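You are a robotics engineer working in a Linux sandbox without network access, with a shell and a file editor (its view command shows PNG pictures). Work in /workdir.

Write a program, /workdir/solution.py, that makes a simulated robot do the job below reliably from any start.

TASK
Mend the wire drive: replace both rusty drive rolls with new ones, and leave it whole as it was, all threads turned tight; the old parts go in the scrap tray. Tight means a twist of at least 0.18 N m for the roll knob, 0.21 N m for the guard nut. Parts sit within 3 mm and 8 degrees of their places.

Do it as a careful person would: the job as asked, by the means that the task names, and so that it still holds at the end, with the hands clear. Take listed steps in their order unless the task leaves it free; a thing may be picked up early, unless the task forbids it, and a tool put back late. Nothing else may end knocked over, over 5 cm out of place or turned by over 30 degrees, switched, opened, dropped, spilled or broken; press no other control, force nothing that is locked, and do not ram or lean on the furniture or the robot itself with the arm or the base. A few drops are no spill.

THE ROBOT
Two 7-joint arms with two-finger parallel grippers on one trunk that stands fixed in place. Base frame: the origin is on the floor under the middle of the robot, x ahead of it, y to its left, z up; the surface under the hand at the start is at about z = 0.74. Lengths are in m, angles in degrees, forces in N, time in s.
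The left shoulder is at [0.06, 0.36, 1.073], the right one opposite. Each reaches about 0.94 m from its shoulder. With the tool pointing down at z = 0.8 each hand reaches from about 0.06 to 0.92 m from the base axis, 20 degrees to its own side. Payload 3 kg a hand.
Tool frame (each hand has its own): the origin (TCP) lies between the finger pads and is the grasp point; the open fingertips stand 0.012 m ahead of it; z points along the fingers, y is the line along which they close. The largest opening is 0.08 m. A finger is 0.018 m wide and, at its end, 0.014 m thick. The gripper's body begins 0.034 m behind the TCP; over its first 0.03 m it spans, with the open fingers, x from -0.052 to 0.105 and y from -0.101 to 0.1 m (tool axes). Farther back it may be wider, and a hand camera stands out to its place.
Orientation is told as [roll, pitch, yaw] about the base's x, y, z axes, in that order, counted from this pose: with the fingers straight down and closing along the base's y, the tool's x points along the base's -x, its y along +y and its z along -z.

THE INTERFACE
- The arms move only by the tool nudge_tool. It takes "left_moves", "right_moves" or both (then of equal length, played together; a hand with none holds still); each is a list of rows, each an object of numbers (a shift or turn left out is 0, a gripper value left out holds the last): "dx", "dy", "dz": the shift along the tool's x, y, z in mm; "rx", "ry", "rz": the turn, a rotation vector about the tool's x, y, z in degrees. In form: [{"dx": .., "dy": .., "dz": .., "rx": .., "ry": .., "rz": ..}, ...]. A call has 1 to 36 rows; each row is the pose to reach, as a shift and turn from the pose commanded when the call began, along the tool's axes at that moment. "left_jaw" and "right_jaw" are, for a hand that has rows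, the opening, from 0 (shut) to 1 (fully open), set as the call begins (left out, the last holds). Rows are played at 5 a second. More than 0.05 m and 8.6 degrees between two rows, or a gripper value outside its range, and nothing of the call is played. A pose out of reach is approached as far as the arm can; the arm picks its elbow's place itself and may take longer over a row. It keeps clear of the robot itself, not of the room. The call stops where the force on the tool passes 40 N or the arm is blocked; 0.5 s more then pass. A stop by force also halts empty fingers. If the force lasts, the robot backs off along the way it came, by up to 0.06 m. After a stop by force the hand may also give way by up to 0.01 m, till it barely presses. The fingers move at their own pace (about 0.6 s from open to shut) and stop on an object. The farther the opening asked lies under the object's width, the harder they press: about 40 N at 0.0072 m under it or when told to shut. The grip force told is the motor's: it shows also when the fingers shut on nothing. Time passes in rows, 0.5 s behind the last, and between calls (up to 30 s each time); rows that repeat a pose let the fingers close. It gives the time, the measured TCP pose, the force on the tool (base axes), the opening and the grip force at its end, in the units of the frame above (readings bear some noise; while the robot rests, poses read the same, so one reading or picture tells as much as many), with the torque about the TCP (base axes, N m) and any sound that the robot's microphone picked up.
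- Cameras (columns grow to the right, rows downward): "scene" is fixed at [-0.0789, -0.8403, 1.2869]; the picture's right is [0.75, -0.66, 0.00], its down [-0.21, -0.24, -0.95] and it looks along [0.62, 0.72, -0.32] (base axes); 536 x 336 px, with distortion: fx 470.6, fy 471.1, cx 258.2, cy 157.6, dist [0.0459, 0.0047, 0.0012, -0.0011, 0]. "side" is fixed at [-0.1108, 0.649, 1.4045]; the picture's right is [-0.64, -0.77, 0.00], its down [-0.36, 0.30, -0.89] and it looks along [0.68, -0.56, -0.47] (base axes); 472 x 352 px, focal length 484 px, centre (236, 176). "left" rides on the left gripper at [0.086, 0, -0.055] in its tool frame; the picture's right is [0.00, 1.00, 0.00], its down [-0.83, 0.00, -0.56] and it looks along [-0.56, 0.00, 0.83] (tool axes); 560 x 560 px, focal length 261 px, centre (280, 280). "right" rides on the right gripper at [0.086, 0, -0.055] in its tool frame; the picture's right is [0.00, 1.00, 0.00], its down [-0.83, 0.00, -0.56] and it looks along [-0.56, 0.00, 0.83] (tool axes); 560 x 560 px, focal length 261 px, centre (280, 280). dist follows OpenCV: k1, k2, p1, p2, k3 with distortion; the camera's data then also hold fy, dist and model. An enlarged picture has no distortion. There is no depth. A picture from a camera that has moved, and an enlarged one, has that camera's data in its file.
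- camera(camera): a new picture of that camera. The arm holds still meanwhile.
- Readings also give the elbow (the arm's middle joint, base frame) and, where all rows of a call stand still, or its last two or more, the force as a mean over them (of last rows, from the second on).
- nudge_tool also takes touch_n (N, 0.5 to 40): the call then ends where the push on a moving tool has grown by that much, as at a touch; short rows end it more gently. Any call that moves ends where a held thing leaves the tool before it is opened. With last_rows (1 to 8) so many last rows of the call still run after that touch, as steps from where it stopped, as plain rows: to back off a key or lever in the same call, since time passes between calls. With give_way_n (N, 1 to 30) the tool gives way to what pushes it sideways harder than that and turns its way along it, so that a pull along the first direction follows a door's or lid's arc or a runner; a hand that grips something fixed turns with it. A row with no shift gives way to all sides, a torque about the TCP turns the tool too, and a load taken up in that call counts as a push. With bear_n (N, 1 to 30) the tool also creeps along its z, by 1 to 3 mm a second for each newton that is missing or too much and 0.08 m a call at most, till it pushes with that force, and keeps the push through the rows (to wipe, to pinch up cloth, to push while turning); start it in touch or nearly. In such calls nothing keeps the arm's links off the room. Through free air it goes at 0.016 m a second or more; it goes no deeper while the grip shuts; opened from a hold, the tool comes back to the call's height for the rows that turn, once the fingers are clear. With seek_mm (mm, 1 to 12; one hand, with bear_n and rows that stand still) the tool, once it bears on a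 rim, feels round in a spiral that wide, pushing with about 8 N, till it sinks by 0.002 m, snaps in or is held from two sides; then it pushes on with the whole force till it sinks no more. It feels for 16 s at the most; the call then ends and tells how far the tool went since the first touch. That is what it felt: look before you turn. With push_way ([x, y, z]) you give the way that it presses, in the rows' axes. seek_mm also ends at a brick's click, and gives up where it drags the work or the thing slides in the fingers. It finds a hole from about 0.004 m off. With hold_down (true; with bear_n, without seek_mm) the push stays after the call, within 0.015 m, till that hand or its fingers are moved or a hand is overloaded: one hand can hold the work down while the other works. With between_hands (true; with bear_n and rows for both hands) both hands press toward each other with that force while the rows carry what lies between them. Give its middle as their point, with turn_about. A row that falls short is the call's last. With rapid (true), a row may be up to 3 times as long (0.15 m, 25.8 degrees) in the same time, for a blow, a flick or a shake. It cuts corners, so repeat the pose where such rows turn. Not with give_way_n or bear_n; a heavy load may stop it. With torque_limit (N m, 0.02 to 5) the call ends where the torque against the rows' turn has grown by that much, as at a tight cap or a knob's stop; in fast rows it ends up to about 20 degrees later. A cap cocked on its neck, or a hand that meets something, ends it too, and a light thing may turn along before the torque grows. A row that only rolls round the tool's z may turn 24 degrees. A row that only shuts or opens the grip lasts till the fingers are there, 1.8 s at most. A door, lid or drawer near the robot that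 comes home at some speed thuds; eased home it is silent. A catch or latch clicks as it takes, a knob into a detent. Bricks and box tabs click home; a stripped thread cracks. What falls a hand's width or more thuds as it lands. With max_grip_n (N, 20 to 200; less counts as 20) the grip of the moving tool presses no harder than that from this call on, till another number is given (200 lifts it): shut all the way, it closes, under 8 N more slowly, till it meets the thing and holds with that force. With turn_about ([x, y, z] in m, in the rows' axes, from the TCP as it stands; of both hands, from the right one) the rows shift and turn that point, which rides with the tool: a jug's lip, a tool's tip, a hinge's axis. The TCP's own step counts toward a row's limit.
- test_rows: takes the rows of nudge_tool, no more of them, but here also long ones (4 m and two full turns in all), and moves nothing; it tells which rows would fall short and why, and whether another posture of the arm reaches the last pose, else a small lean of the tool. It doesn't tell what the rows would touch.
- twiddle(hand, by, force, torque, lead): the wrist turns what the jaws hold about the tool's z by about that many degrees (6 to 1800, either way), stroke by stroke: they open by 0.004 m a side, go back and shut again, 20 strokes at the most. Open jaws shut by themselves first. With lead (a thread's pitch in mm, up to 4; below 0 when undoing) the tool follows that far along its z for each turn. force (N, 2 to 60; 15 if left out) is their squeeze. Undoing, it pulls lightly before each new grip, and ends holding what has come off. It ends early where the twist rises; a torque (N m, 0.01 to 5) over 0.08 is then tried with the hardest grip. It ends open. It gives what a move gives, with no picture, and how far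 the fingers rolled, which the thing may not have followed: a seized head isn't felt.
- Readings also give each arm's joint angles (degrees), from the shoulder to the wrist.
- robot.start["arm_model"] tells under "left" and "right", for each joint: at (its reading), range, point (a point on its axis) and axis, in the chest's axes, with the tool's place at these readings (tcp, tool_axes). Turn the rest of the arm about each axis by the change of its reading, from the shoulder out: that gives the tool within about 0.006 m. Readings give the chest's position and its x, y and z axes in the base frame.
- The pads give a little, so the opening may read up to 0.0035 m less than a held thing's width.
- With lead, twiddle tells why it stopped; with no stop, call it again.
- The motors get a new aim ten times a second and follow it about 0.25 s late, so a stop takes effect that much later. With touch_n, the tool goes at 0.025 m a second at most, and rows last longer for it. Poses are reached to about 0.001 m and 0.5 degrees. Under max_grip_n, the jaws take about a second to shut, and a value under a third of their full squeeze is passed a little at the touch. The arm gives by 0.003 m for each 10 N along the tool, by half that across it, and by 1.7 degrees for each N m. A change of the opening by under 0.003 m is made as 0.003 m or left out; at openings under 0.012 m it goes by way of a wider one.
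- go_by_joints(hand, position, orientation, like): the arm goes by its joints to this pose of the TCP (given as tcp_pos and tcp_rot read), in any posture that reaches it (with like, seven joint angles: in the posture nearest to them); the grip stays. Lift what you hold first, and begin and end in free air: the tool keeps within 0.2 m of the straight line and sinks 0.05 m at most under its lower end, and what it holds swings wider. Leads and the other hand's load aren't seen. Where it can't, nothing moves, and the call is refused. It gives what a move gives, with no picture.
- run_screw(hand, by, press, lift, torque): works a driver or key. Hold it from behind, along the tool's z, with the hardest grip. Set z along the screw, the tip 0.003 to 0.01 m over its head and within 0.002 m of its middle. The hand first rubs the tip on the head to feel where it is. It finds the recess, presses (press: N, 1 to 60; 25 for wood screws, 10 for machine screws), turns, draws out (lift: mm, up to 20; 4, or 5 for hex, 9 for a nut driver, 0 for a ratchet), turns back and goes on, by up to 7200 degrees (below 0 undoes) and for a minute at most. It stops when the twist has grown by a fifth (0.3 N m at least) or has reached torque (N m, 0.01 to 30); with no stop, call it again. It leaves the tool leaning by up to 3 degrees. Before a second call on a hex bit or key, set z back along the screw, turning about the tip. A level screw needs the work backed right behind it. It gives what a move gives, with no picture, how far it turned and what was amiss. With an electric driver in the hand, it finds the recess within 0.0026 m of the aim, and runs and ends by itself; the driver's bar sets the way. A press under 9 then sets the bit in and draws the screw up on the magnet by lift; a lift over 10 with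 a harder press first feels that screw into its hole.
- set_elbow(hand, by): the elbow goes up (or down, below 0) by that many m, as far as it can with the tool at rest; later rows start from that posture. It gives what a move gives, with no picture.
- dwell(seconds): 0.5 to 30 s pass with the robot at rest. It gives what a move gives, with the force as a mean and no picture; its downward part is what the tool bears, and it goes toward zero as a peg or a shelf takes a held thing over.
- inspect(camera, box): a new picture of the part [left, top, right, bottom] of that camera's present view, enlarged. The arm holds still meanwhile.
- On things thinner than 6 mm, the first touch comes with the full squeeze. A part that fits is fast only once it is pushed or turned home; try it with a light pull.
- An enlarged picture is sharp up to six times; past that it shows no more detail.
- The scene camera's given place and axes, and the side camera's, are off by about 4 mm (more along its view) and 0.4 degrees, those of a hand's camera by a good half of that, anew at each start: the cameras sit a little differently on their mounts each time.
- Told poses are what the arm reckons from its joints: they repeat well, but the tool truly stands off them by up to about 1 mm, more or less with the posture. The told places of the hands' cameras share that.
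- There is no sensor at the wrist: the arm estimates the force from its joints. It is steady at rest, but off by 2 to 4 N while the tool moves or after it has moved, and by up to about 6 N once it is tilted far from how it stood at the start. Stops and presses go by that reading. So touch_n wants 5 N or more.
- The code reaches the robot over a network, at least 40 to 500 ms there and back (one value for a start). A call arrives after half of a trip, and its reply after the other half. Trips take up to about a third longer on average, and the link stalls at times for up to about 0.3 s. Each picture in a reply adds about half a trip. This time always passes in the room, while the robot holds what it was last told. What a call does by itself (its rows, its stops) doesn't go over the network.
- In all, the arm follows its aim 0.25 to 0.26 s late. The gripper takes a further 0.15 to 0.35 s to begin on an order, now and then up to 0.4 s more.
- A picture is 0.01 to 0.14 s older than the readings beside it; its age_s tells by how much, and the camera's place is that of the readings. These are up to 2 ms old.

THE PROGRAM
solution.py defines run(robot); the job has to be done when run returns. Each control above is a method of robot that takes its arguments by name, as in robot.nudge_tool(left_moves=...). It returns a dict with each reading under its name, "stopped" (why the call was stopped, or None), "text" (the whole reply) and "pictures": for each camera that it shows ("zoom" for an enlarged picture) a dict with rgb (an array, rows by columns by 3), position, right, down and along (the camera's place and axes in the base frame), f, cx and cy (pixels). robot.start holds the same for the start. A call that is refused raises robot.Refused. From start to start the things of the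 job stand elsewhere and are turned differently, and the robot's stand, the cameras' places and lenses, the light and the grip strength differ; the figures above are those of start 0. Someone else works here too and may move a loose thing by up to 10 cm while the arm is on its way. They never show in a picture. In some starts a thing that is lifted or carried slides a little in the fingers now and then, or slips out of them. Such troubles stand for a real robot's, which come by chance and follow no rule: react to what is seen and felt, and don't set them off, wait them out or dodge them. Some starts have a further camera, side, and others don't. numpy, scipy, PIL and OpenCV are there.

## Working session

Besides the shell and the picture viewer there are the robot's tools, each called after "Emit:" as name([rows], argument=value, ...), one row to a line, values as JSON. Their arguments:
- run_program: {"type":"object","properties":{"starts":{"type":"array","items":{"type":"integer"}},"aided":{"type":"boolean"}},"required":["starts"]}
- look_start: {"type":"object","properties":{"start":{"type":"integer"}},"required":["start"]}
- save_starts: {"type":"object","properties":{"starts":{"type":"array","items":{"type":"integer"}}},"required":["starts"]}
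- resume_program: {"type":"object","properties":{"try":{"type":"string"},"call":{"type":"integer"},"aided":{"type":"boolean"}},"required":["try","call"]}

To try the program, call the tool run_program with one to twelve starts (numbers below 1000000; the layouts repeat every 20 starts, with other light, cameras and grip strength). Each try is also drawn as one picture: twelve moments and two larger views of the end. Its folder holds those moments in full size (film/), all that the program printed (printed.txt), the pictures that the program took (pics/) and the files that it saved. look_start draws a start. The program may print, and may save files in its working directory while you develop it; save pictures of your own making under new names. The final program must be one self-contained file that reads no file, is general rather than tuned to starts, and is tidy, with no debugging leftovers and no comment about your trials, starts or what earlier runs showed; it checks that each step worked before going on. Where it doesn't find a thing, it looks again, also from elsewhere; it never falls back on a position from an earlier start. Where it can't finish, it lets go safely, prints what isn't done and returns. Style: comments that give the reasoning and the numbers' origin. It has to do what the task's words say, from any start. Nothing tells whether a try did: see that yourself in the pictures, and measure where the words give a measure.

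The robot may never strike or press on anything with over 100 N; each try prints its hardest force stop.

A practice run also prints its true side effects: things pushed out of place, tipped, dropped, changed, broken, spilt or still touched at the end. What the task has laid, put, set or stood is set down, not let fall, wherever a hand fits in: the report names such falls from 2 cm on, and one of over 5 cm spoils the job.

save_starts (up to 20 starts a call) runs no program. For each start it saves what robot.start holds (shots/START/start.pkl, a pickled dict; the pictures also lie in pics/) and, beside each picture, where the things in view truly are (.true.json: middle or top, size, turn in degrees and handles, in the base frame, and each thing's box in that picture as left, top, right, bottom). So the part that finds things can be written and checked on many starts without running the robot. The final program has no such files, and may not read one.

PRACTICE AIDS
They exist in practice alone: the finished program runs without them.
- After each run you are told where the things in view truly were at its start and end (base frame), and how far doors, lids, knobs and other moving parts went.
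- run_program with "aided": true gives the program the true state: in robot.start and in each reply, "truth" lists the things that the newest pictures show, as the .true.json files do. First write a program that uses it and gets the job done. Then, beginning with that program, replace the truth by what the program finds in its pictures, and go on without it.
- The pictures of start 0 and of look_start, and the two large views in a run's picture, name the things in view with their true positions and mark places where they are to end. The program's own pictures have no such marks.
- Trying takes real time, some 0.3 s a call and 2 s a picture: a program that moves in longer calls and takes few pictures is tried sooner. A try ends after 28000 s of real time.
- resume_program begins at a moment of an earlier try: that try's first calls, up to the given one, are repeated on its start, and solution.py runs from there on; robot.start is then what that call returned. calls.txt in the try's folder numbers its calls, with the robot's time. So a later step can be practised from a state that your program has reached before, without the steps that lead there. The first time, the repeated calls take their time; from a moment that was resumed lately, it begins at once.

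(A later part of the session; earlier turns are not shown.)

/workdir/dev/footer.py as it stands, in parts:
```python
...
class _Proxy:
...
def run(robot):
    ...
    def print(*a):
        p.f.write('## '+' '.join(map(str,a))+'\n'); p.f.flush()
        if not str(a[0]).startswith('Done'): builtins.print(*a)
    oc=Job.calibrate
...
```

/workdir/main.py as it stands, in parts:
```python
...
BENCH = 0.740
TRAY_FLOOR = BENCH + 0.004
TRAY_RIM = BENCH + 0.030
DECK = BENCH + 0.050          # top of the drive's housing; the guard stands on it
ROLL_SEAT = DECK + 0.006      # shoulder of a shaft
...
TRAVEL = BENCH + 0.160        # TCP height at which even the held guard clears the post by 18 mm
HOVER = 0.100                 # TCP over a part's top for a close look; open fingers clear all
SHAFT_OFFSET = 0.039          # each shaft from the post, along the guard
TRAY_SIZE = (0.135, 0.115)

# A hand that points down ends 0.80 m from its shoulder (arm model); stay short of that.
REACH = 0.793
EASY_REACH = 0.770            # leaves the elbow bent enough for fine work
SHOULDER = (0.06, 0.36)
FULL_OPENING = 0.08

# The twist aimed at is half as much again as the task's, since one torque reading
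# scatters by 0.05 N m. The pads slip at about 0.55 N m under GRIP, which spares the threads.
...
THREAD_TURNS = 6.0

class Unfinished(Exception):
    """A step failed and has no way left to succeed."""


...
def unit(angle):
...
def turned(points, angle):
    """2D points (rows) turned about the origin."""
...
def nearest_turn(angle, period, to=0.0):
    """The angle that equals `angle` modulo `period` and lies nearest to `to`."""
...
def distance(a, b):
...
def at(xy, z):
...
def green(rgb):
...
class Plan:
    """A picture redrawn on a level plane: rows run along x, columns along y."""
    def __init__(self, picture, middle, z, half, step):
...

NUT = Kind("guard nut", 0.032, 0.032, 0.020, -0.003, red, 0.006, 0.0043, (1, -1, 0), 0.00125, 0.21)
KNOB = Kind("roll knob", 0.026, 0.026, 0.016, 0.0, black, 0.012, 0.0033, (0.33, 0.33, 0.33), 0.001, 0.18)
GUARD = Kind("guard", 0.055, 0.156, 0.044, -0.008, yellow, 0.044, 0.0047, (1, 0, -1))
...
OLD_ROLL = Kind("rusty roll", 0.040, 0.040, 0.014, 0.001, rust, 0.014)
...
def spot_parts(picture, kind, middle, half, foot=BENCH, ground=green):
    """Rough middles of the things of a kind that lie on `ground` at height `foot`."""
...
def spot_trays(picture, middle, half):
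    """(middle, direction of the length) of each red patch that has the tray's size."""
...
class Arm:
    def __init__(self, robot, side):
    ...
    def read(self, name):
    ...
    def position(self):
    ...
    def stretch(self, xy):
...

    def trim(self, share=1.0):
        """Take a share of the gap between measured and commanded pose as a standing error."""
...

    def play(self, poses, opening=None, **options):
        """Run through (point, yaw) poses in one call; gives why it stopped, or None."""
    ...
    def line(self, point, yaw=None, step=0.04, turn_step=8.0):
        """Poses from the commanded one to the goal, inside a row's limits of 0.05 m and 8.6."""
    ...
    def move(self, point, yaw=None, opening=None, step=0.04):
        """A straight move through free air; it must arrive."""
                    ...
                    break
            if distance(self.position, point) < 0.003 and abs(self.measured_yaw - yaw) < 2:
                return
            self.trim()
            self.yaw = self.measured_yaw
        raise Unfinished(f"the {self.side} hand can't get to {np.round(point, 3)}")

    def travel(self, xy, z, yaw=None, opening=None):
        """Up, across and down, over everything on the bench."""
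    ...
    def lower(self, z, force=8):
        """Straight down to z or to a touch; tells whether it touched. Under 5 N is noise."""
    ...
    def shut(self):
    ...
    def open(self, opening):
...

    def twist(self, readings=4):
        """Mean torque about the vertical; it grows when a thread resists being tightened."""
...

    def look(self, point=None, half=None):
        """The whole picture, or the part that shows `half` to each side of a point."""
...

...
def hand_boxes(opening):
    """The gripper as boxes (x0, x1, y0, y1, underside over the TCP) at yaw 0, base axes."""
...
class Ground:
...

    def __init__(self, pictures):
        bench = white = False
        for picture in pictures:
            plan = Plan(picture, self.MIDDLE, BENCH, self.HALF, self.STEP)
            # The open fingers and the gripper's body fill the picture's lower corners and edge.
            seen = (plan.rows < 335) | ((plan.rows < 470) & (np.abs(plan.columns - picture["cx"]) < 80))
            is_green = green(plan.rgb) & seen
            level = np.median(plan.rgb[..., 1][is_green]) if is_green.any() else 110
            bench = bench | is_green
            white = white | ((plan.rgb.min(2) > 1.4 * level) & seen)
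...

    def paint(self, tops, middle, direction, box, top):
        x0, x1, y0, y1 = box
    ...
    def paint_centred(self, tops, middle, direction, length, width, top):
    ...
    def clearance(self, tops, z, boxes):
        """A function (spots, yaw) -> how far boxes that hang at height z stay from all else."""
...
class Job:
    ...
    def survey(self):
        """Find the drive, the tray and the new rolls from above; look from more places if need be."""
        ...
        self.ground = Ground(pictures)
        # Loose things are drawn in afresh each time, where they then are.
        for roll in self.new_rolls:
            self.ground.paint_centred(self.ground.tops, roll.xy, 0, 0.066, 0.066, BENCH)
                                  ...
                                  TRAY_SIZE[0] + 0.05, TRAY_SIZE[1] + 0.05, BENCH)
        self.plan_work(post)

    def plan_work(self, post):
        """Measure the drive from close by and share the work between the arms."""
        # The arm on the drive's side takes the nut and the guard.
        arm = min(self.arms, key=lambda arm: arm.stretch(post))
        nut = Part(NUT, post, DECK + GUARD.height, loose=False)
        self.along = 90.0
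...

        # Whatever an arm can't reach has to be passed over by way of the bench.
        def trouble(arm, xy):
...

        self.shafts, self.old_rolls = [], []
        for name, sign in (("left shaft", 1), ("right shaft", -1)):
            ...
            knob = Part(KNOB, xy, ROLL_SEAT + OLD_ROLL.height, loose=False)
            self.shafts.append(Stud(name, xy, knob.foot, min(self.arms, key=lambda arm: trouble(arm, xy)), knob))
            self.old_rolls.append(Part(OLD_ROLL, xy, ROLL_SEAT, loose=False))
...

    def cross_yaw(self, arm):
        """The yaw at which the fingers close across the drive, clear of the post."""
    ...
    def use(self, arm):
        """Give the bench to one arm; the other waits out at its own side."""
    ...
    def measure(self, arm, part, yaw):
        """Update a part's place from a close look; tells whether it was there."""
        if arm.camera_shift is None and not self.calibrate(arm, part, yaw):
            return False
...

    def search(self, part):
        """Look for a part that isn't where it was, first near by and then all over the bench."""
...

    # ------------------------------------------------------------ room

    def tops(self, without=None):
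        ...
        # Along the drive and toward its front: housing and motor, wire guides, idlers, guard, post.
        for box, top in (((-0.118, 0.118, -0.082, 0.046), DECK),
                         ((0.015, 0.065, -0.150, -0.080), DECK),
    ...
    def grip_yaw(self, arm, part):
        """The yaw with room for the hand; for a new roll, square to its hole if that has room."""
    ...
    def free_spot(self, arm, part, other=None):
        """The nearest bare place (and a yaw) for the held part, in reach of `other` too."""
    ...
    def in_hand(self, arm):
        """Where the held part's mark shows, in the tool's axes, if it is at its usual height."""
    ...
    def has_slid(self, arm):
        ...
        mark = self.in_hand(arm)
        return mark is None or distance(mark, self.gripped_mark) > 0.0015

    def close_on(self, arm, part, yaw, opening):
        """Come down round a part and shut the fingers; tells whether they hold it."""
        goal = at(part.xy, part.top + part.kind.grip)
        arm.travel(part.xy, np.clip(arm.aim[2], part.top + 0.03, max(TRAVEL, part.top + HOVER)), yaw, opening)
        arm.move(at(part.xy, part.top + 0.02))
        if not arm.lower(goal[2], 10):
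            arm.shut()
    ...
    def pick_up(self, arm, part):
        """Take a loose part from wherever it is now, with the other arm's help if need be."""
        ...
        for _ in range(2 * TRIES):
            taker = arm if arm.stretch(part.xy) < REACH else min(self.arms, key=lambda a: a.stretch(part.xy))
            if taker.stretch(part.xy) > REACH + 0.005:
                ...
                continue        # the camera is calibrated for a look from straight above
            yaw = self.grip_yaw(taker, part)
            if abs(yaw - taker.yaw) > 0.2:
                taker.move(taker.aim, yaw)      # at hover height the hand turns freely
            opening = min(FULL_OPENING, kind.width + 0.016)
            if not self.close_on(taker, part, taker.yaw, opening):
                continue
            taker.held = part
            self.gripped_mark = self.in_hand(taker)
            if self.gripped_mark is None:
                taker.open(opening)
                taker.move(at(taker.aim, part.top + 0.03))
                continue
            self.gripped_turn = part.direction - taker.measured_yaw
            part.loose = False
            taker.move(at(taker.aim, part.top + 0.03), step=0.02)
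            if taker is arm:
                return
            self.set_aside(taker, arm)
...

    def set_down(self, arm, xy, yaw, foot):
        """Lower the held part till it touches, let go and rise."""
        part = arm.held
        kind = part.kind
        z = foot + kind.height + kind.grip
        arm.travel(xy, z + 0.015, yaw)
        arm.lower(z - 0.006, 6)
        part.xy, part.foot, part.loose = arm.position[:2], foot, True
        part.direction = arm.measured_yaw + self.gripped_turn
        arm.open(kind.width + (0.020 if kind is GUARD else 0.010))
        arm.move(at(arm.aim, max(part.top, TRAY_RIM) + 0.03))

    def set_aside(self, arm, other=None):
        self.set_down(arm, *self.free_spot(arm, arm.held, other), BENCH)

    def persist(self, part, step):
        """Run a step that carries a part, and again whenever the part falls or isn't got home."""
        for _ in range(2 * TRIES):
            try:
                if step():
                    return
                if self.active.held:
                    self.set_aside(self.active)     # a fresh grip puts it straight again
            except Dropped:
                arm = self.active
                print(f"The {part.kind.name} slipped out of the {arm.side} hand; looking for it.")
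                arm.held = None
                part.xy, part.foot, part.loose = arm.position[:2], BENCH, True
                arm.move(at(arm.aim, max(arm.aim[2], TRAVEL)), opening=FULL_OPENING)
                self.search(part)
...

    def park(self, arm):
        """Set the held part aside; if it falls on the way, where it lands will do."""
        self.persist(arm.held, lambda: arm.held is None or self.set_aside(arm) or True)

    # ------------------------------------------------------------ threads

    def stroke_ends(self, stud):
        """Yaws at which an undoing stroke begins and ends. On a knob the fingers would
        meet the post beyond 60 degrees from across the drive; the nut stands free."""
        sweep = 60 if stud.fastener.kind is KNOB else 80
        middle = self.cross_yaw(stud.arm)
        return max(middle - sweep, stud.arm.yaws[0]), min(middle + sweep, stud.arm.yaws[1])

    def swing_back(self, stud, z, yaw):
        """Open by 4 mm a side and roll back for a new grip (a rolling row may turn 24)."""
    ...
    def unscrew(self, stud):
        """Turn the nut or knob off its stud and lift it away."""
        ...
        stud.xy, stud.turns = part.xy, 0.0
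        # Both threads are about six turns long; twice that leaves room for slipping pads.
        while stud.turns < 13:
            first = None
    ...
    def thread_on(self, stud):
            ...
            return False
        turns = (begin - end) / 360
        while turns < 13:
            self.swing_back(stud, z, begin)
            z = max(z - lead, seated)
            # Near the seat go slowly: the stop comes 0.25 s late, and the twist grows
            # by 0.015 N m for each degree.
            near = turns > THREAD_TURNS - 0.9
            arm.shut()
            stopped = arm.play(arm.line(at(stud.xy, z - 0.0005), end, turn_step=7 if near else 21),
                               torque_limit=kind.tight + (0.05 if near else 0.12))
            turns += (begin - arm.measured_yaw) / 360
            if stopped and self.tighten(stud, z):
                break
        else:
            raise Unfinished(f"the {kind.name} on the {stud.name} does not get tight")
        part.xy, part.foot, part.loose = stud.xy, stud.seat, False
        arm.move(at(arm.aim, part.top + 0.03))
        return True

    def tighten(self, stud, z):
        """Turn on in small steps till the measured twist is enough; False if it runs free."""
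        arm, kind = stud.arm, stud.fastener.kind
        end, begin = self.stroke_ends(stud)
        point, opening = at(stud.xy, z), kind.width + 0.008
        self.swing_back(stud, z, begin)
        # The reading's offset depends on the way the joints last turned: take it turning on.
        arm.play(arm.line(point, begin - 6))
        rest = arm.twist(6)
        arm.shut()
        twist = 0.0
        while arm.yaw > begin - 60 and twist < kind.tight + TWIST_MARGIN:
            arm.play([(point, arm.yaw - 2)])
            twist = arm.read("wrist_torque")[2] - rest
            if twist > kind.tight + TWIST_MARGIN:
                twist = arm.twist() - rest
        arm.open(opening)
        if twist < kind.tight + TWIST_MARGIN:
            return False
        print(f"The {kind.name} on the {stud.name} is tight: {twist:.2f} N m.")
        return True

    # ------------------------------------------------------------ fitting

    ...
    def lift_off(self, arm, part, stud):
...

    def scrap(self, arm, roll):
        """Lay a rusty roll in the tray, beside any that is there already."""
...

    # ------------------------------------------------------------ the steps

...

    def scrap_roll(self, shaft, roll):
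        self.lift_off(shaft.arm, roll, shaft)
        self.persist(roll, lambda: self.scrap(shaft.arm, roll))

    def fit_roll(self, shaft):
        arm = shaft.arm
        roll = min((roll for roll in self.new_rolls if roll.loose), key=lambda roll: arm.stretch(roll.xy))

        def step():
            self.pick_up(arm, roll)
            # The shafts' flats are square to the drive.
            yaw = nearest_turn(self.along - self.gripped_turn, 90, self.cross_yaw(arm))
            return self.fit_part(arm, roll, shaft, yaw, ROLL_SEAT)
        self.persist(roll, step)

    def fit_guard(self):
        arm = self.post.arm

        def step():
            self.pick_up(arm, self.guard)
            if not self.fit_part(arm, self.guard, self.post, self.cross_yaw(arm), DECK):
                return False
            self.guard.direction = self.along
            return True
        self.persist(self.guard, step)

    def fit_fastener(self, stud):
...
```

```bash
cd /workdir && python - <<'E'
s=open('main.py').read()
def rep(a,b,n=1):
    global s
    assert s.count(a)>=1,a
    s=s.replace(a,b,n)
rep("0.0043, (1, -1, 0),","0.0043, (0.33, 0.33, 0.33),")
rep("""            if distance(self.position, point) < 0.003 and abs(self.measured_yaw - yaw) < 2:
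                return
""","""            if distance(self.position, point) < 0.003 and abs(self.measured_yaw - yaw) < 2:
                self.trim(0.5)
                return
""")
open('main.py','w').write(s)
E
cat > dev/x_twist.py <<'E'

def crank(job,stud,grip,total,step=3,limit=2.5):
    arm,part=stud.arm,stud.fastener
    end,begin=job.stroke_ends(stud)
    job.close_on(arm,part,begin,part.kind.width+.01)
    p=at(part.xy,part.top+part.kind.grip)
    arm.open(part.kind.width+.008)
    arm.play(arm.line(p,begin-6)); rest=arm.twist(2)
    arm.play([(arm.aim,arm.yaw)]*2,0.0,max_grip_n=grip)
    out=[]
    for k in range(int(total/step)):
        arm.play([(p,arm.yaw-step)]); t=arm.read('wrist_torque')[2]-rest
        out.append('%.2f'%t)
        if 'heard' in arm.reply['text']: out.append('HEARD'); break
        if t>limit: break
    out.append('dwell %.2f'%(arm.twist(3)-rest))
    print(part.kind.name,grip,'force',arm.read('grasp_force'),' '.join(out))
    arm.open(part.kind.width+.008); arm.move(at(arm.aim,part.top+.03))
def run(robot):
    job=Job(robot); job.survey()
    if abs(robot.start['left_tcp_pos'][0]-.5202)<.0005:
        stud=job.post
    else:
        job.take_off_fastener(job.post); job.take_off_guard(); stud=job.shafts[0]
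    job.measure(stud.arm,stud.fastener,job.cross_yaw(stud.arm))
    crank(job,stud,40,90); crank(job,stud,200,100); crank(job,stud,200,100)
E
cat main.py dev/x_twist.py dev/footer.py > solution.py; python -c "import solution"
```

```text
(no output)
```

Emit:
run_program(starts=[0,20], aided=true)

```text
start 0: the program ran to its end; ended at 168 s after 161 calls; force stops 0; side effects: none; picture: runs/016_start0/film.png
truly, at the start (base frame, m): new drive roll middle [0.665, 0.159, 0.747], turned -159.0 degrees; new drive roll middle [0.504, 0.092, 0.747], turned 149.0 degrees; roll guard middle [0.716, -0.005, 0.812], turned -90.0 degrees; guard nut middle [0.716, -0.005, 0.844], turned -90.0 degrees; rusty drive roll middle [0.716, 0.034, 0.803], turned -90.0 degrees; rusty drive roll middle [0.716, -0.044, 0.803], turned -90.0 degrees; scrap tray top [0.696, -0.23, 0.744], turned -90.0 degrees; star knob middle [0.646, -0.363, 0.753], turned -90.0 degrees; stop pin middle [0.638, -0.436, 0.775], turned -90.0 degrees; stop pin middle [0.7, -0.436, 0.775], turned -90.0 degrees; scrap tray middle [0.696, -0.23, 0.755], turned -90.0 degrees; star knob middle [0.736, -0.363, 0.753], turned -90.0 degrees; stop pin middle [0.638, -0.494, 0.775], turned -90.0 degrees; stop pin middle [0.762, -0.436, 0.775], turned -90.0 degrees; stop pin middle [0.7, -0.494, 0.775], turned -90.0 degrees; stop pin middle [0.762, -0.494, 0.775], turned -90.0 degrees
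truly, at the end (base frame, m): new drive roll middle [0.665, 0.159, 0.747], turned -159.0 degrees; new drive roll middle [0.504, 0.092, 0.747], turned 149.0 degrees; roll guard middle [0.716, -0.005, 0.812], turned -90.0 degrees; guard nut middle [0.716, -0.005, 0.844], turned -125.0 degrees; rusty drive roll middle [0.716, 0.034, 0.803], turned -90.0 degrees; rusty drive roll middle [0.716, -0.044, 0.803], turned -90.0 degrees; scrap tray top [0.696, -0.23, 0.744], turned -90.0 degrees; scrap tray middle [0.696, -0.23, 0.755], turned -90.0 degrees; wire drive leaflet middle [0.981, -0.037, 0.873], turned -89.0 degrees; star knob middle [0.736, -0.363, 0.753], turned -90.0 degrees; star knob middle [0.646, -0.363, 0.753], turned -90.0 degrees; stop pin middle [0.7, -0.436, 0.775], turned -90.0 degrees; stop pin middle [0.762, -0.436, 0.775], turned -90.0 degrees; stop pin middle [0.638, -0.436, 0.775], turned -90.0 degrees
guard nut 40 force 40.5 0.02 0.42 0.25 0.33 0.34 0.50 0.31 0.88 0.83 0.64 0.75 0.41 0.50 0.39 0.32 0.15 -0.05 0.26 0.48 0.59 0.79 0.43 0.26 0.26 0.01 0.15 0.03 -0.10 0.07 0.82 dwell 0.35
guard nut 200 force 40.4 0.61 0.52 0.38 0.24 0.22 0.20 0.34 0.00 0.32 0.39 0.58 0.42 0.22 0.09 0.27 0.07 0.25 -0.04 -0.19 0.49 0.46 0.38 0.34 0.45 0.26 0.20 0.11 0.02 -0.03 0.06 0.41 0.73 0.40 dwell 0.11
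guard nut 200 force 39.9 0.58 0.32 0.53 0.31 0.07 0.04 0.03 0.03 0.01 -0.01 0.34 0.44 0.41 0.32 0.29 0.27 0.16 0.11 -0.10 -0.06 0.16 0.51 0.54 0.44 0.27 -0.02 0.10 -0.03 -0.20 -0.23 0.17 0.59 0.25 dwell 0.29
real 130

start 20: the program ran to its end; ended at 315 s after 217 calls; force stops 0; side effects: none; picture: runs/016_start20/film.png
truly, at the start (base frame, m): new drive roll middle [0.664, 0.159, 0.747], turned -159.0 degrees; new drive roll middle [0.504, 0.092, 0.747], turned 149.0 degrees; roll guard middle [0.716, -0.005, 0.812], turned -90.0 degrees; guard nut middle [0.716, -0.005, 0.844], turned -90.0 degrees; rusty drive roll middle [0.716, 0.034, 0.803], turned -90.0 degrees; rusty drive roll middle [0.716, -0.044, 0.803], turned -90.0 degrees; scrap tray top [0.696, -0.23, 0.744], turned -90.0 degrees; star knob middle [0.646, -0.363, 0.753], turned -90.0 degrees; stop pin middle [0.638, -0.436, 0.775], turned -90.0 degrees; scrap tray middle [0.696, -0.23, 0.755], turned -90.0 degrees
truly, at the end (base frame, m): new drive roll middle [0.664, 0.159, 0.747], turned -159.0 degrees; new drive roll middle [0.504, 0.092, 0.747], turned 149.0 degrees; roll guard middle [0.511, -0.049, 0.762], turned -90.0 degrees; roll knob middle [0.716, 0.034, 0.818], turned -130.0 degrees; roll knob middle [0.716, -0.044, 0.818], turned -90.0 degrees; guard nut middle [0.601, -0.009, 0.75], turned -178.0 degrees; rusty drive roll middle [0.716, 0.034, 0.803], turned -90.0 degrees; rusty drive roll middle [0.716, -0.044, 0.803], turned -90.0 degrees; scrap tray top [0.696, -0.23, 0.744], turned -90.0 degrees; wire drive leaflet middle [0.981, -0.036, 0.873], turned -89.0 degrees; scrap tray middle [0.696, -0.23, 0.755], turned -90.0 degrees; star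 knob middle [0.736, -0.363, 0.753], turned -90.0 degrees
The guard nut came off the post after 6.2 turns.
roll knob 40 force 40.0 0.32 0.19 0.27 0.21 0.19 0.38 0.44 0.45 0.43 0.37 0.51 0.54 0.53 0.71 0.73 0.34 0.65 0.60 0.48 0.54 0.29 0.15 0.16 0.54 0.74 0.72 0.65 0.62 0.52 0.51 dwell 0.05
roll knob 200 force 40.0 0.10 0.20 0.10 0.20 0.34 0.44 0.21 0.41 0.21 0.24 0.08 0.23 0.05 0.21 0.32 0.34 0.51 0.56 0.28 0.28 0.22 0.16 0.07 -0.18 0.27 0.16 0.45 0.40 0.44 0.18 0.25 0.23 0.19 dwell -0.21
roll knob 200 force 40.3 0.33 0.10 0.28 0.10 0.32 0.46 0.58 0.43 0.41 0.40 0.15 0.32 0.32 0.17 0.26 0.49 0.40 0.47 0.42 0.54 0.28 0.32 0.10 0.17 0.23 0.33 0.47 0.77 0.53 0.56 0.45 0.46 0.40 dwell 0.13
real 225
```

```bash
cd /workdir && python - <<'E'
s=open('main.py').read()
def rep(a,b,n=1):
    global s
    assert s.count(a)>=1,a
    s=s.replace(a,b,n)
def between(a,b,new):
    global s
    i=s.index(a); j=s.index(b,i); s=s[:i]+new+s[j:]

between("# The twist aimed at","class Unfinished",'''THREAD_TURNS = 6.0            # of knobs and nut alike, from catching to sitting
GRIP = 40                     # N; the pads then slip before a thread takes harm
TRIES = 4


''')
between("    def twist(self","    def look(",'')
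between("    def __init__(self, pictures):","    def paint(self",'''    def __init__(self, pictures):
        plans = [Plan(picture, self.MIDDLE, BENCH, self.HALF, self.STEP) for picture in pictures]
        self.corner = plans[0].corner
        # What no picture shows as bench counts as tall; specks under 10 mm are scratches.
        bench = np.any([green(plan.rgb) for plan in plans], axis=0).astype(np.uint8)
        bench = cv2.morphologyEx(bench, cv2.MORPH_CLOSE, np.ones((5, 5)))
        self.tops = np.where(bench, BENCH, TRAVEL).astype(np.float32)

''')
rep("""        self.plan_work(post)
""","""        self.plan_work(post)
        self.ground.paint(self.ground.tops, self.post.xy, self.along, (-0.16, 0.16, -0.15, 0.065), BENCH)
""")
rep("        # Loose things are drawn in afresh each time, where they then are.\n","        # Known things are rubbed out, with the strip that they hide, and drawn in when needed.\n")
between("        # Whatever an arm can't reach has","        self.shafts, self.old_rolls = [], []","")
rep("min(self.arms, key=lambda arm: trouble(arm, xy)), knob))","self.nearest_arm(xy), knob))")
rep("""        # The arm on the drive's side takes the nut and the guard.
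        arm = min(self.arms, key=lambda arm: arm.stretch(post))
""","""        arm = self.nearest_arm(post)
""")
rep('''    def cross_yaw(self, arm):''','''    def nearest_arm(self, xy):
        return min(self.arms, key=lambda arm: arm.stretch(xy))

    def arm_for(self, source, goal):
        """The arm that brings a thing to the goal: if possible one that reaches the source too."""
        able = [arm for arm in self.arms if arm.stretch(source) < REACH and arm.stretch(goal) < EASY_REACH]
        return min(able or self.arms, key=lambda arm: arm.stretch(goal))

    def cross_yaw(self, arm):''')
rep("if arm.camera_shift is None and not","if arm.camera_shift is None and part.kind.mark and not")

between("    def search(self, part):","    # ------------------------------------------------------------ room",'''    def support(self, xy):
        """The height of what a fallen part would lie on there."""
        along, across = turned(xy - self.post.xy, -self.along)
        if abs(along) < HOUSING[1] and HOUSING[2] < across < HOUSING[3]:
            return DECK
        inside = np.abs(turned(xy - self.tray, -self.tray_direction)) < np.array(TRAY_SIZE) / 2
        return TRAY_FLOOR if inside.all() else BENCH

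    def search(self, part):
        """Look for a part that isn't where it was, first near by and then all over the bench."""
        last, kind = part.xy, part.kind
        twins = [other.xy for other in self.parts if other.kind is kind and other is not part]
        places = [last, last + (-0.1, 0.1), last + (-0.1, -0.1)]
        places += [np.array([x, y]) for y in (0.0, 0.25, -0.25) for x in (0.5, 0.7)]
        for place in places:
            arm = self.active if self.active.stretch(place) < EASY_REACH else self.nearest_arm(place)
            place = arm.within_reach(place, 0.75)
            self.use(arm)
            arm.travel(place, BENCH + 0.25, 0.0, FULL_OPENING)
            picture = arm.look()
            found = [(xy, foot) for foot, ground in ((BENCH, green), (TRAY_FLOOR, None), (DECK, None))
                     for xy in spot_parts(picture, kind, place, 0.3, foot, ground)
                     if self.support(xy) == foot and all(distance(xy, twin) > 0.02 for twin in twins)]
            # Only a close look tells a knob from a shadow or from the motor.
            for part.xy, part.foot in sorted(found, key=lambda spot: distance(spot[0], last))[:3]:
                arm = arm if arm.stretch(part.xy) < REACH else self.nearest_arm(part.xy)
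                if arm.stretch(part.xy) < REACH and self.measure(arm, part, self.grip_yaw(arm, part)):
                    return
        raise Unfinished(f"the {kind.name} is not to be found")

''')
rep("""    def trim(self""",'''    def within_reach(self, xy, reach):
        """The point nearest to xy that is at most `reach` from the shoulder."""
        shoulder = np.array([SHOULDER[0], SHOULDER[1] * self.sign])
        return shoulder + (xy - shoulder) * min(1, reach / self.stretch(xy))

    def trim(self''')
rep("TRAY_SIZE = (0.135, 0.115)\n","HOUSING = (-0.118, 0.118, -0.082, 0.046)    # from the post: along the guard, toward the front\nTRAY_SIZE = (0.135, 0.115)\n")
rep("(((-0.118, 0.118, -0.082, 0.046), DECK),","((HOUSING, DECK),")
rep("""        arm.travel(part.xy, np.clip(arm.aim[2], part.top + 0.03, max(TRAVEL, part.top + HOVER)), yaw, opening)
        arm.move(at(part.xy, part.top + 0.02))
""","""        arm.travel(part.xy, np.clip(arm.aim[2], part.top + 0.05, max(TRAVEL, part.top + HOVER)), yaw, opening)
        arm.move(at(part.xy, max(part.top + 0.02, BENCH + GUARD.height + 0.016)))
""")
rep("taker = arm if arm.stretch(part.xy) < REACH else min(self.arms, key=lambda a: a.stretch(part.xy))","taker = arm if arm.stretch(part.xy) < REACH else self.nearest_arm(part.xy)")
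rep("""            yaw = self.grip_yaw(taker, part)
            if abs(yaw - taker.yaw) > 0.2:
                taker.move(taker.aim, yaw)      # at hover height the hand turns freely
""","""            # At hover height the hand turns freely.
            taker.move(at(part.xy, taker.aim[2]), self.grip_yaw(taker, part))
""")
rep("""            taker.held = part
            self.gripped_mark = self.in_hand(taker)
            if self.gripped_mark is None:
                taker.open(opening)
                taker.move(at(taker.aim, part.top + 0.03))
                continue
            self.gripped_turn = part.direction - taker.measured_yaw
            part.loose = False
            taker.move(at(taker.aim, part.top + 0.03), step=0.02)
            if taker is arm:
""","""            taker.held, part.loose = part, False
            self.gripped_turn = part.direction - taker.measured_yaw
            taker.move(at(taker.aim, part.top + 0.03), step=0.02)
            self.gripped_mark = self.in_hand(taker)
            if taker is arm:
""")
rep("return mark is None or distance(","return mark is None or self.gripped_mark is None or distance(")
between("    def set_down(","    def persist(",'''    def set_down(self, arm, xy, yaw, foot):
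        """Lower the held part till it touches and let go; False if it meets something early."""
        part = arm.held
        kind = part.kind
        z = foot + kind.height + kind.grip
        # Feel the way down from over the tallest loose thing, in case one has been moved here.
        arm.travel(xy, z + GUARD.height + 0.004, yaw)
        # A part that has slid in the fingers may touch some mm early or late.
        arm.lower(z - 0.008, 6)
        if arm.position[2] > z + 0.008:
            arm.move(at(arm.aim, z + GUARD.height + 0.01), step=0.02)
            return False
        part.xy, part.foot, part.loose = arm.position[:2], foot, True
        part.direction = arm.measured_yaw + self.gripped_turn
        arm.open(kind.width + (0.020 if kind is GUARD else 0.010))
        arm.move(at(arm.aim, max(part.top, TRAY_RIM) + 0.03))
        return True

    def set_aside(self, arm, other=None):
        """Lay the held part on the bench, where the `other` arm reaches it too."""
        kind = arm.held.kind
        for _ in range(TRIES):
            xy, yaw = self.free_spot(arm, arm.held, other)
            if self.set_down(arm, xy, yaw, BENCH):
                return
            self.ground.paint_centred(self.ground.tops, xy, yaw, kind.length, kind.width, BENCH + GUARD.height)
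        raise Unfinished(f"the {kind.name} could not be set down")

''')
rep("""                part.xy, part.foot, part.loose = arm.position[:2], BENCH, True
""","""                part.xy, part.loose = arm.position[:2], True
""")
between("    def park(","    # ------------------------------------------------------------ threads",'''    def park(self, arm):
        """Set the held part aside; if it falls on the bench on the way, it may lie there."""
        part = arm.held

        def step():
            if part.loose and part.foot != BENCH:
                self.pick_up(arm, part)
            if arm.held:
                self.set_aside(arm)
            return True
        self.persist(part, step)

''')
between("        turns = (begin - end) / 360\n        while turns < 13:","    # ------------------------------------------------------------ fitting",'''        turns = (begin - end) / 360
        while turns < 2 * THREAD_TURNS:
            self.swing_back(stud, z, begin)
            z = max(z - lead, seated)
            # Near the seat go slowly: a stop comes 0.25 s late, and there the twist grows by
            # 0.015 N m a degree. Limits under 0.3 N m would trip on the reading's noise.
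            near = turns + (begin - end) / 360 > THREAD_TURNS - 0.2
            poses = arm.line(at(stud.xy, z - 0.0005), end, turn_step=8 if near else 21)
            stopped = arm.play([(arm.aim, arm.yaw)] * 2 + poses, 0.0, max_grip_n=GRIP,
                               torque_limit=0.3 if near else 0.45)
            turns += (begin - arm.measured_yaw) / 360
            if (stopped or turns > THREAD_TURNS + 0.2) and self.tighten(stud, z):
                break
        else:
            raise Unfinished(f"the {kind.name} on the {stud.name} does not get tight")
        part.xy, part.foot, part.loose = stud.xy, stud.seat, False
        print(f"turns {turns:.2f}")
        if turns < THREAD_TURNS - 1:
            print(f"The {kind.name} binds after only {turns:.1f} turns; starting it again.")
            part.foot = z - kind.grip - kind.height
            self.unscrew(stud)
            return False
        arm.move(at(arm.aim, part.top + 0.03))
        return True

    def tighten(self, stud, z):
        """Turn on in small steps till the measured twist is enough; False if it isn't."""
        arm, kind = stud.arm, stud.fastener.kind
        end, begin = self.stroke_ends(stud)
        point = at(stud.xy, z)
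        self.swing_back(stud, z, begin)
        # The reading's offset depends on the way the joints last turned: take it turning on.
        arm.play(arm.line(point, begin - 6))
        rest = arm.read("wrist_torque")[2]
        arm.shut()
        # One reading scatters by 0.08 N m, so the twist is the mean of four, and the aim
        # lies 0.2 N m over the task's figure. If the pads slip first, half that margin will do.
        readings, twist = [], 0.0
        while arm.yaw - 3 > end and twist < kind.tight + 0.2:
            arm.play([(point, arm.yaw - 3)])
            readings.append(arm.read("wrist_torque")[2] - rest)
            twist = max(twist, sum(readings[-4:]) / 4)
            if len(readings) == 6 and twist < 0.08:     # it still runs free
                break
        arm.open(kind.width + 0.008)
        print("readings", np.round(readings, 2))
        if twist < kind.tight + 0.1:
            return False
        print(f"The {kind.name} on the {stud.name} is tight: {twist:.2f} N m.")
        return True

''')
rep("while stud.turns < 13:","while stud.turns < 2 * THREAD_TURNS:")
rep("        # Both threads are about six turns long; twice that leaves room for slipping pads.\n","        # Twice the thread's length leaves room for slipping pads.\n")

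between("    def scrap(self","    # ------------------------------------------------------------ the steps",'''    def view_tray(self, arm):
        """Update the tray's place from above it; gives the middles of the rolls in it."""
        for height in (0.03, 0.03, 0.15, 0.15):
            expected = self.tray
            arm.travel(arm.within_reach(expected, EASY_REACH), TRAVEL + height, self.cross_yaw(arm))
            picture = arm.look()
            trays = spot_trays(picture, expected, 0.3)
            if trays:
                self.tray, self.tray_direction = min(trays, key=lambda tray: distance(tray[0], expected))
                if distance(self.tray, expected) < 0.02:
                    return [xy for xy in spot_parts(picture, OLD_ROLL, self.tray, 0.1, TRAY_FLOOR, None)
                            if self.support(xy) == TRAY_FLOOR]
        raise Unfinished("the scrap tray is not to be found")

    def scrap(self, roll):
        """Lay a rusty roll in the tray, beside any that is there; tells whether it lies there."""
        arm = self.active
        if arm.held and arm.stretch(self.tray) > EASY_REACH and arm is not self.nearest_arm(self.tray):
            self.set_aside(arm, self.nearest_arm(self.tray))
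        if not arm.held:
            if roll.foot == TRAY_FLOOR:
                return True
            arm = self.arm_for(roll.xy, self.tray)
            self.pick_up(arm, roll)
        there = self.view_tray(arm)
        tops = self.tops(roll)
        for xy in there:
            self.ground.paint_centred(tops, xy, 0, OLD_ROLL.width, OLD_ROLL.width, TRAY_FLOOR + OLD_ROLL.height)
        room = self.ground.clearance(tops, TRAY_FLOOR + OLD_ROLL.height + OLD_ROLL.grip,
                                     hand_boxes(OLD_ROLL.width + 0.010))
        # The floor is 126 mm long: two rolls fit 25 mm to each side of its middle.
        places = [self.tray + side * 0.025 * unit(self.tray_direction) for side in (1, -1)]
        yaws = np.arange(nearest_turn(self.tray_direction, 10, arm.yaws[0] + 5), arm.yaws[1], 10)

        def merit(choice):
            xy, yaw = choice
            gap = min([distance(xy, other) for other in there], default=1.0)
            return (10 * min(gap, 0.044) + min(room(xy, yaw), 0.008) - 1e-5 * abs(yaw - arm.yaw)
                    - 0.01 * arm.stretch(xy) - (arm.stretch(xy) > REACH))
        xy, yaw = max(((xy, yaw) for xy in places for yaw in yaws), key=merit)
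        if arm.stretch(xy) > REACH or not self.set_down(arm, xy, yaw, TRAY_FLOOR):
            return False
        if len(self.view_tray(arm)) > len(there):
            return True
        self.search(roll)
        return False

''')
between("    def scrap_roll(","    def fit_guard(",'''    def scrap_roll(self, shaft, roll):
        arm = self.arm_for(shaft.xy, self.tray)
        self.lift_off(arm if arm.stretch(shaft.xy) < REACH else shaft.arm, roll, shaft)
        self.persist(roll, lambda: self.scrap(roll))
        roll.loose = False

    def fit_roll(self, shaft):
        # The nearest roll, unless the other one spares passing a roll from arm to arm.
        def passes(roll, shaft):
            return int(self.arm_for(roll.xy, shaft.xy).stretch(roll.xy) > REACH)

        def cost(roll):
            others = [(r, s) for r in self.new_rolls if r.loose and r is not roll
                      for s in self.shafts if s is not shaft]
            return passes(roll, shaft) + sum(passes(*other) for other in others) + distance(roll.xy, shaft.xy)
        roll = min((roll for roll in self.new_rolls if roll.loose), key=cost)

        def step():
            arm = self.arm_for(roll.xy, shaft.xy)
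            self.pick_up(arm, roll)
            # The shafts' flats are square to the drive.
            yaw = nearest_turn(self.along - self.gripped_turn, 90, self.cross_yaw(arm))
            return self.fit_part(arm, roll, shaft, yaw, ROLL_SEAT)
        self.persist(roll, step)

''')
open('main.py','w').write(s)
s=open('dev/footer.py').read()
s=s.replace("if not str(a[0]).startswith('Done')","if not str(a[0]).startswith(('Done','readings','turns')) and 'came off' not in str(a[0])")
open('dev/footer.py','w').write(s)
E
cat main.py dev/footer.py > solution.py; python -c "import solution"; python -m pyflakes main.py 2>/dev/null
```

```text
(no output)
```

Emit:
run_program(starts=[0,4,9,15], aided=true)

```text
start 0: the program ran to its end; ended at 1121 s after 648 calls; force stops 0; side effects: none; picture: runs/017_start0/film.png
truly, at the start (base frame, m): new drive roll middle [0.665, 0.159, 0.747], turned -159.0 degrees; new drive roll middle [0.504, 0.092, 0.747], turned 149.0 degrees; roll guard middle [0.716, -0.005, 0.812], turned -90.0 degrees; guard nut middle [0.716, -0.005, 0.844], turned -90.0 degrees; rusty drive roll middle [0.716, 0.034, 0.803], turned -90.0 degrees; rusty drive roll middle [0.716, -0.044, 0.803], turned -90.0 degrees; scrap tray top [0.696, -0.23, 0.744], turned -90.0 degrees; star knob middle [0.646, -0.363, 0.753], turned -90.0 degrees; stop pin middle [0.638, -0.436, 0.775], turned -90.0 degrees; stop pin middle [0.7, -0.436, 0.775], turned -90.0 degrees; scrap tray middle [0.696, -0.23, 0.755], turned -90.0 degrees; star knob middle [0.736, -0.363, 0.753], turned -90.0 degrees; stop pin middle [0.638, -0.494, 0.775], turned -90.0 degrees; stop pin middle [0.762, -0.436, 0.775], turned -90.0 degrees; stop pin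 middle [0.7, -0.494, 0.775], turned -90.0 degrees; stop pin middle [0.762, -0.494, 0.775], turned -90.0 degrees
truly, at the end (base frame, m): new drive roll middle [0.716, 0.034, 0.803], turned 179.0 degrees; new drive roll middle [0.716, -0.044, 0.803], turned 179.0 degrees; roll guard middle [0.716, -0.005, 0.812], turned -90.0 degrees; roll knob middle [0.716, 0.034, 0.818], turned 72.0 degrees; roll knob middle [0.716, -0.044, 0.818], turned -39.0 degrees; guard nut middle [0.716, -0.005, 0.844], turned -57.0 degrees; rusty drive roll middle [0.671, -0.23, 0.751], turned -150.0 degrees; rusty drive roll middle [0.723, -0.229, 0.751], turned -30.0 degrees; scrap tray top [0.696, -0.23, 0.744], turned -90.0 degrees; stop pin middle [0.638, -0.436, 0.775], turned -90.0 degrees; stop pin middle [0.638, -0.494, 0.775], turned -90.0 degrees; star knob middle [0.646, -0.363, 0.753], turned -90.0 degrees; stop pin middle [0.7, -0.436, 0.775], turned -90.0 degrees; stop pin middle [0.7, -0.494, 0.775], turned -90.0 degrees; stop pin middle [0.762, -0.436, 0.775], turned -90.0 degrees; stop pin middle [0.762, -0.494, 0.775], turned -90.0 degrees
The roll knob on the left shaft is tight: 0.44 N m.
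The roll knob on the right shaft is tight: 0.47 N m.
The guard has slid in the fingers; taking a fresh grip.
The guard has slid in the fingers; taking a fresh grip.
The guard has slid in the fingers; taking a fresh grip.
The guard has slid in the fingers; taking a fresh grip.
The guard has slid in the fingers; taking a fresh grip.
The guard has slid in the fingers; taking a fresh grip.
The guard nut on the post is tight: 0.43 N m.
real 770

start 4: the program ran to its end; ended at 1093 s after 628 calls; force stops 0; side effects: none; picture: runs/017_start4/film.png
truly, at the start (base frame, m): new drive roll middle [0.698, 0.306, 0.747], turned -70.0 degrees; new drive roll middle [0.603, 0.275, 0.747], turned -63.0 degrees; roll guard middle [0.716, 0.095, 0.812], turned -90.0 degrees; guard nut middle [0.716, 0.095, 0.844], turned -90.0 degrees; rusty drive roll middle [0.716, 0.134, 0.803], turned -90.0 degrees; rusty drive roll middle [0.716, 0.056, 0.803], turned -90.0 degrees; scrap tray top [0.696, -0.13, 0.744], turned -90.0 degrees; star knob middle [0.646, -0.263, 0.753], turned -90.0 degrees; scrap tray middle [0.696, -0.13, 0.755], turned -90.0 degrees; stop pin middle [0.638, -0.336, 0.775], turned -90.0 degrees; star knob middle [0.736, -0.263, 0.753], turned -90.0 degrees; stop pin middle [0.7, -0.336, 0.775], turned -90.0 degrees; stop pin middle [0.762, -0.336, 0.775], turned -90.0 degrees; stop pin middle [0.638, -0.394, 0.775], turned -90.0 degrees; stop pin middle [0.7, -0.394, 0.775], turned -90.0 degrees; stop pin middle [0.824, -0.336, 0.775], turned -90.0 degrees
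truly, at the end (base frame, m): new drive roll middle [0.716, 0.134, 0.803], turned -179.0 degrees; new drive roll middle [0.716, 0.056, 0.803], turned -89.0 degrees; roll guard middle [0.716, 0.096, 0.812], turned -90.0 degrees; guard nut middle [0.716, 0.095, 0.844], turned -25.0 degrees; rusty drive roll middle [0.671, -0.129, 0.751], turned -151.0 degrees; rusty drive roll middle [0.723, -0.128, 0.751], turned -151.0 degrees; scrap tray top [0.696, -0.13, 0.744], turned -90.0 degrees; stop pin middle [0.638, -0.394, 0.775], turned -90.0 degrees; stop pin middle [0.638, -0.336, 0.775], turned -90.0 degrees; stop pin middle [0.7, -0.394, 0.775], turned -90.0 degrees; stop pin middle [0.7, -0.336, 0.775], turned -90.0 degrees; star knob middle [0.646, -0.263, 0.753], turned -90.0 degrees; long tube middle [0.731, -0.46, 0.752], turned -180.0 degrees; stop pin middle [0.762, -0.394, 0.775], turned -90.0 degrees; stop pin middle [0.762, -0.336, 0.775], turned -90.0 degrees
The new roll has slid in the fingers; taking a fresh grip.
The roll knob has slid in the fingers; taking a fresh grip.
The roll knob has slid in the fingers; taking a fresh grip.
The roll knob has slid in the fingers; taking a fresh grip.
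The roll knob has slid in the fingers; taking a fresh grip.
The roll knob on the left shaft is tight: 0.40 N m.
The roll knob on the right shaft is tight: 0.39 N m.
The guard nut on the post is tight: 0.49 N m.
real 715

start 9: the program ran to its end; ended at 1292 s after 706 calls; force stops 0; side effects: none; picture: runs/017_start9/film.png
truly, at the start (base frame, m): new drive roll middle [0.618, 0.184, 0.747], turned 31.0 degrees; new drive roll middle [0.814, 0.207, 0.747], turned 42.0 degrees; roll guard middle [0.766, -0.005, 0.812], turned -90.0 degrees; guard nut middle [0.766, -0.005, 0.844], turned -90.0 degrees; rusty drive roll middle [0.766, 0.034, 0.803], turned -90.0 degrees; rusty drive roll middle [0.766, -0.044, 0.803], turned -90.0 degrees; scrap tray top [0.746, -0.23, 0.744], turned -90.0 degrees; star knob middle [0.696, -0.363, 0.753], turned -90.0 degrees; scrap tray middle [0.746, -0.23, 0.755], turned -90.0 degrees; stop pin middle [0.688, -0.436, 0.775], turned -90.0 degrees; stop pin middle [0.75, -0.436, 0.775], turned -90.0 degrees; star knob middle [0.786, -0.363, 0.753], turned -90.0 degrees; stop pin middle [0.688, -0.494, 0.775], turned -90.0 degrees; stop pin middle [0.812, -0.436, 0.775], turned -90.0 degrees; stop pin middle [0.75, -0.494, 0.775], turned -90.0 degrees
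truly, at the end (base frame, m): new drive roll middle [0.766, -0.044, 0.803], turned 0.0 degrees; new drive roll middle [0.766, 0.034, 0.803], turned 89.0 degrees; roll guard middle [0.765, -0.005, 0.812], turned -90.0 degrees; guard nut middle [0.658, 0.02, 0.75], turned 105.0 degrees; rusty drive roll middle [0.723, -0.23, 0.751], turned -149.0 degrees; rusty drive roll middle [0.773, -0.228, 0.751], turned 150.0 degrees; scrap tray top [0.746, -0.23, 0.744], turned -90.0 degrees; stop pin middle [0.688, -0.436, 0.775], turned -90.0 degrees; stop pin middle [0.688, -0.494, 0.775], turned -90.0 degrees; star knob middle [0.696, -0.363, 0.753], turned -90.0 degrees; stop pin middle [0.75, -0.436, 0.775], turned -90.0 degrees; stop pin middle [0.75, -0.494, 0.775], turned -90.0 degrees
The new roll has slid in the fingers; taking a fresh grip.
The roll knob has slid in the fingers; taking a fresh grip.
The roll knob has slid in the fingers; taking a fresh grip.
The roll knob on the left shaft is tight: 0.43 N m.
The roll knob on the right shaft is tight: 0.41 N m.
The guard nut has slid in the fingers; taking a fresh grip.
The guard nut has slid in the fingers; taking a fresh grip.
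The guard nut has slid in the fingers; taking a fresh grip.
The guard nut has slid in the fingers; taking a fresh grip.
The guard nut has slid in the fingers; taking a fresh grip.
The guard nut has slid in the fingers; taking a fresh grip.
The guard nut has slid in the fingers; taking a fresh grip.
The guard nut has slid in the fingers; taking a fresh grip.
Stopped: the guard nut could not be put in its place.
Not done: screw on the guard nut
real 834

start 15: the program ran to its end; ended at 948 s after 524 calls; force stops 0; side effects: none; picture: runs/017_start15/film.png
truly, at the start (base frame, m): new drive roll middle [0.609, 0.141, 0.747], turned -108.0 degrees; new drive roll middle [0.775, 0.081, 0.747], turned -85.0 degrees; roll guard middle [0.666, -0.105, 0.812], turned -90.0 degrees; guard nut middle [0.666, -0.105, 0.844], turned -90.0 degrees; rusty drive roll middle [0.666, -0.066, 0.803], turned -90.0 degrees; rusty drive roll middle [0.666, -0.144, 0.803], turned -90.0 degrees; scrap tray top [0.532, -0.017, 0.744], turned 46.0 degrees; scrap tray middle [0.532, -0.017, 0.755], turned 46.0 degrees; star knob middle [0.596, -0.463, 0.753], turned -90.0 degrees
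truly, at the end (base frame, m): new drive roll middle [0.666, -0.144, 0.803], turned -90.0 degrees; new drive roll middle [0.666, -0.066, 0.803], turned 180.0 degrees; roll guard middle [0.666, -0.105, 0.812], turned -90.0 degrees; guard nut middle [0.666, -0.105, 0.844], turned -52.0 degrees; rusty drive roll middle [0.516, 0.001, 0.751], turned -73.0 degrees; rusty drive roll middle [0.552, -0.033, 0.751], turned 157.0 degrees; scrap tray top [0.532, -0.017, 0.744], turned 46.0 degrees; stop pin middle [0.588, -0.536, 0.775], turned -90.0 degrees; star knob middle [0.596, -0.463, 0.753], turned -90.0 degrees; stop pin middle [0.588, -0.594, 0.775], turned -90.0 degrees; stop pin middle [0.65, -0.536, 0.775], turned -90.0 degrees; stop pin middle [0.65, -0.594, 0.775], turned -90.0 degrees; star knob middle [0.686, -0.463, 0.753], turned -90.0 degrees; stop pin middle [0.712, -0.536, 0.775], turned -90.0 degrees; stop pin middle [0.712, -0.594, 0.775], turned -90.0 degrees; stop pin middle [0.774, -0.536, 0.775], turned -90.0 degrees
The roll knob on the left shaft is tight: 0.40 N m.
The roll knob on the right shaft is tight: 0.36 N m.
The guard nut on the post is tight: 0.49 N m.
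real 626
```

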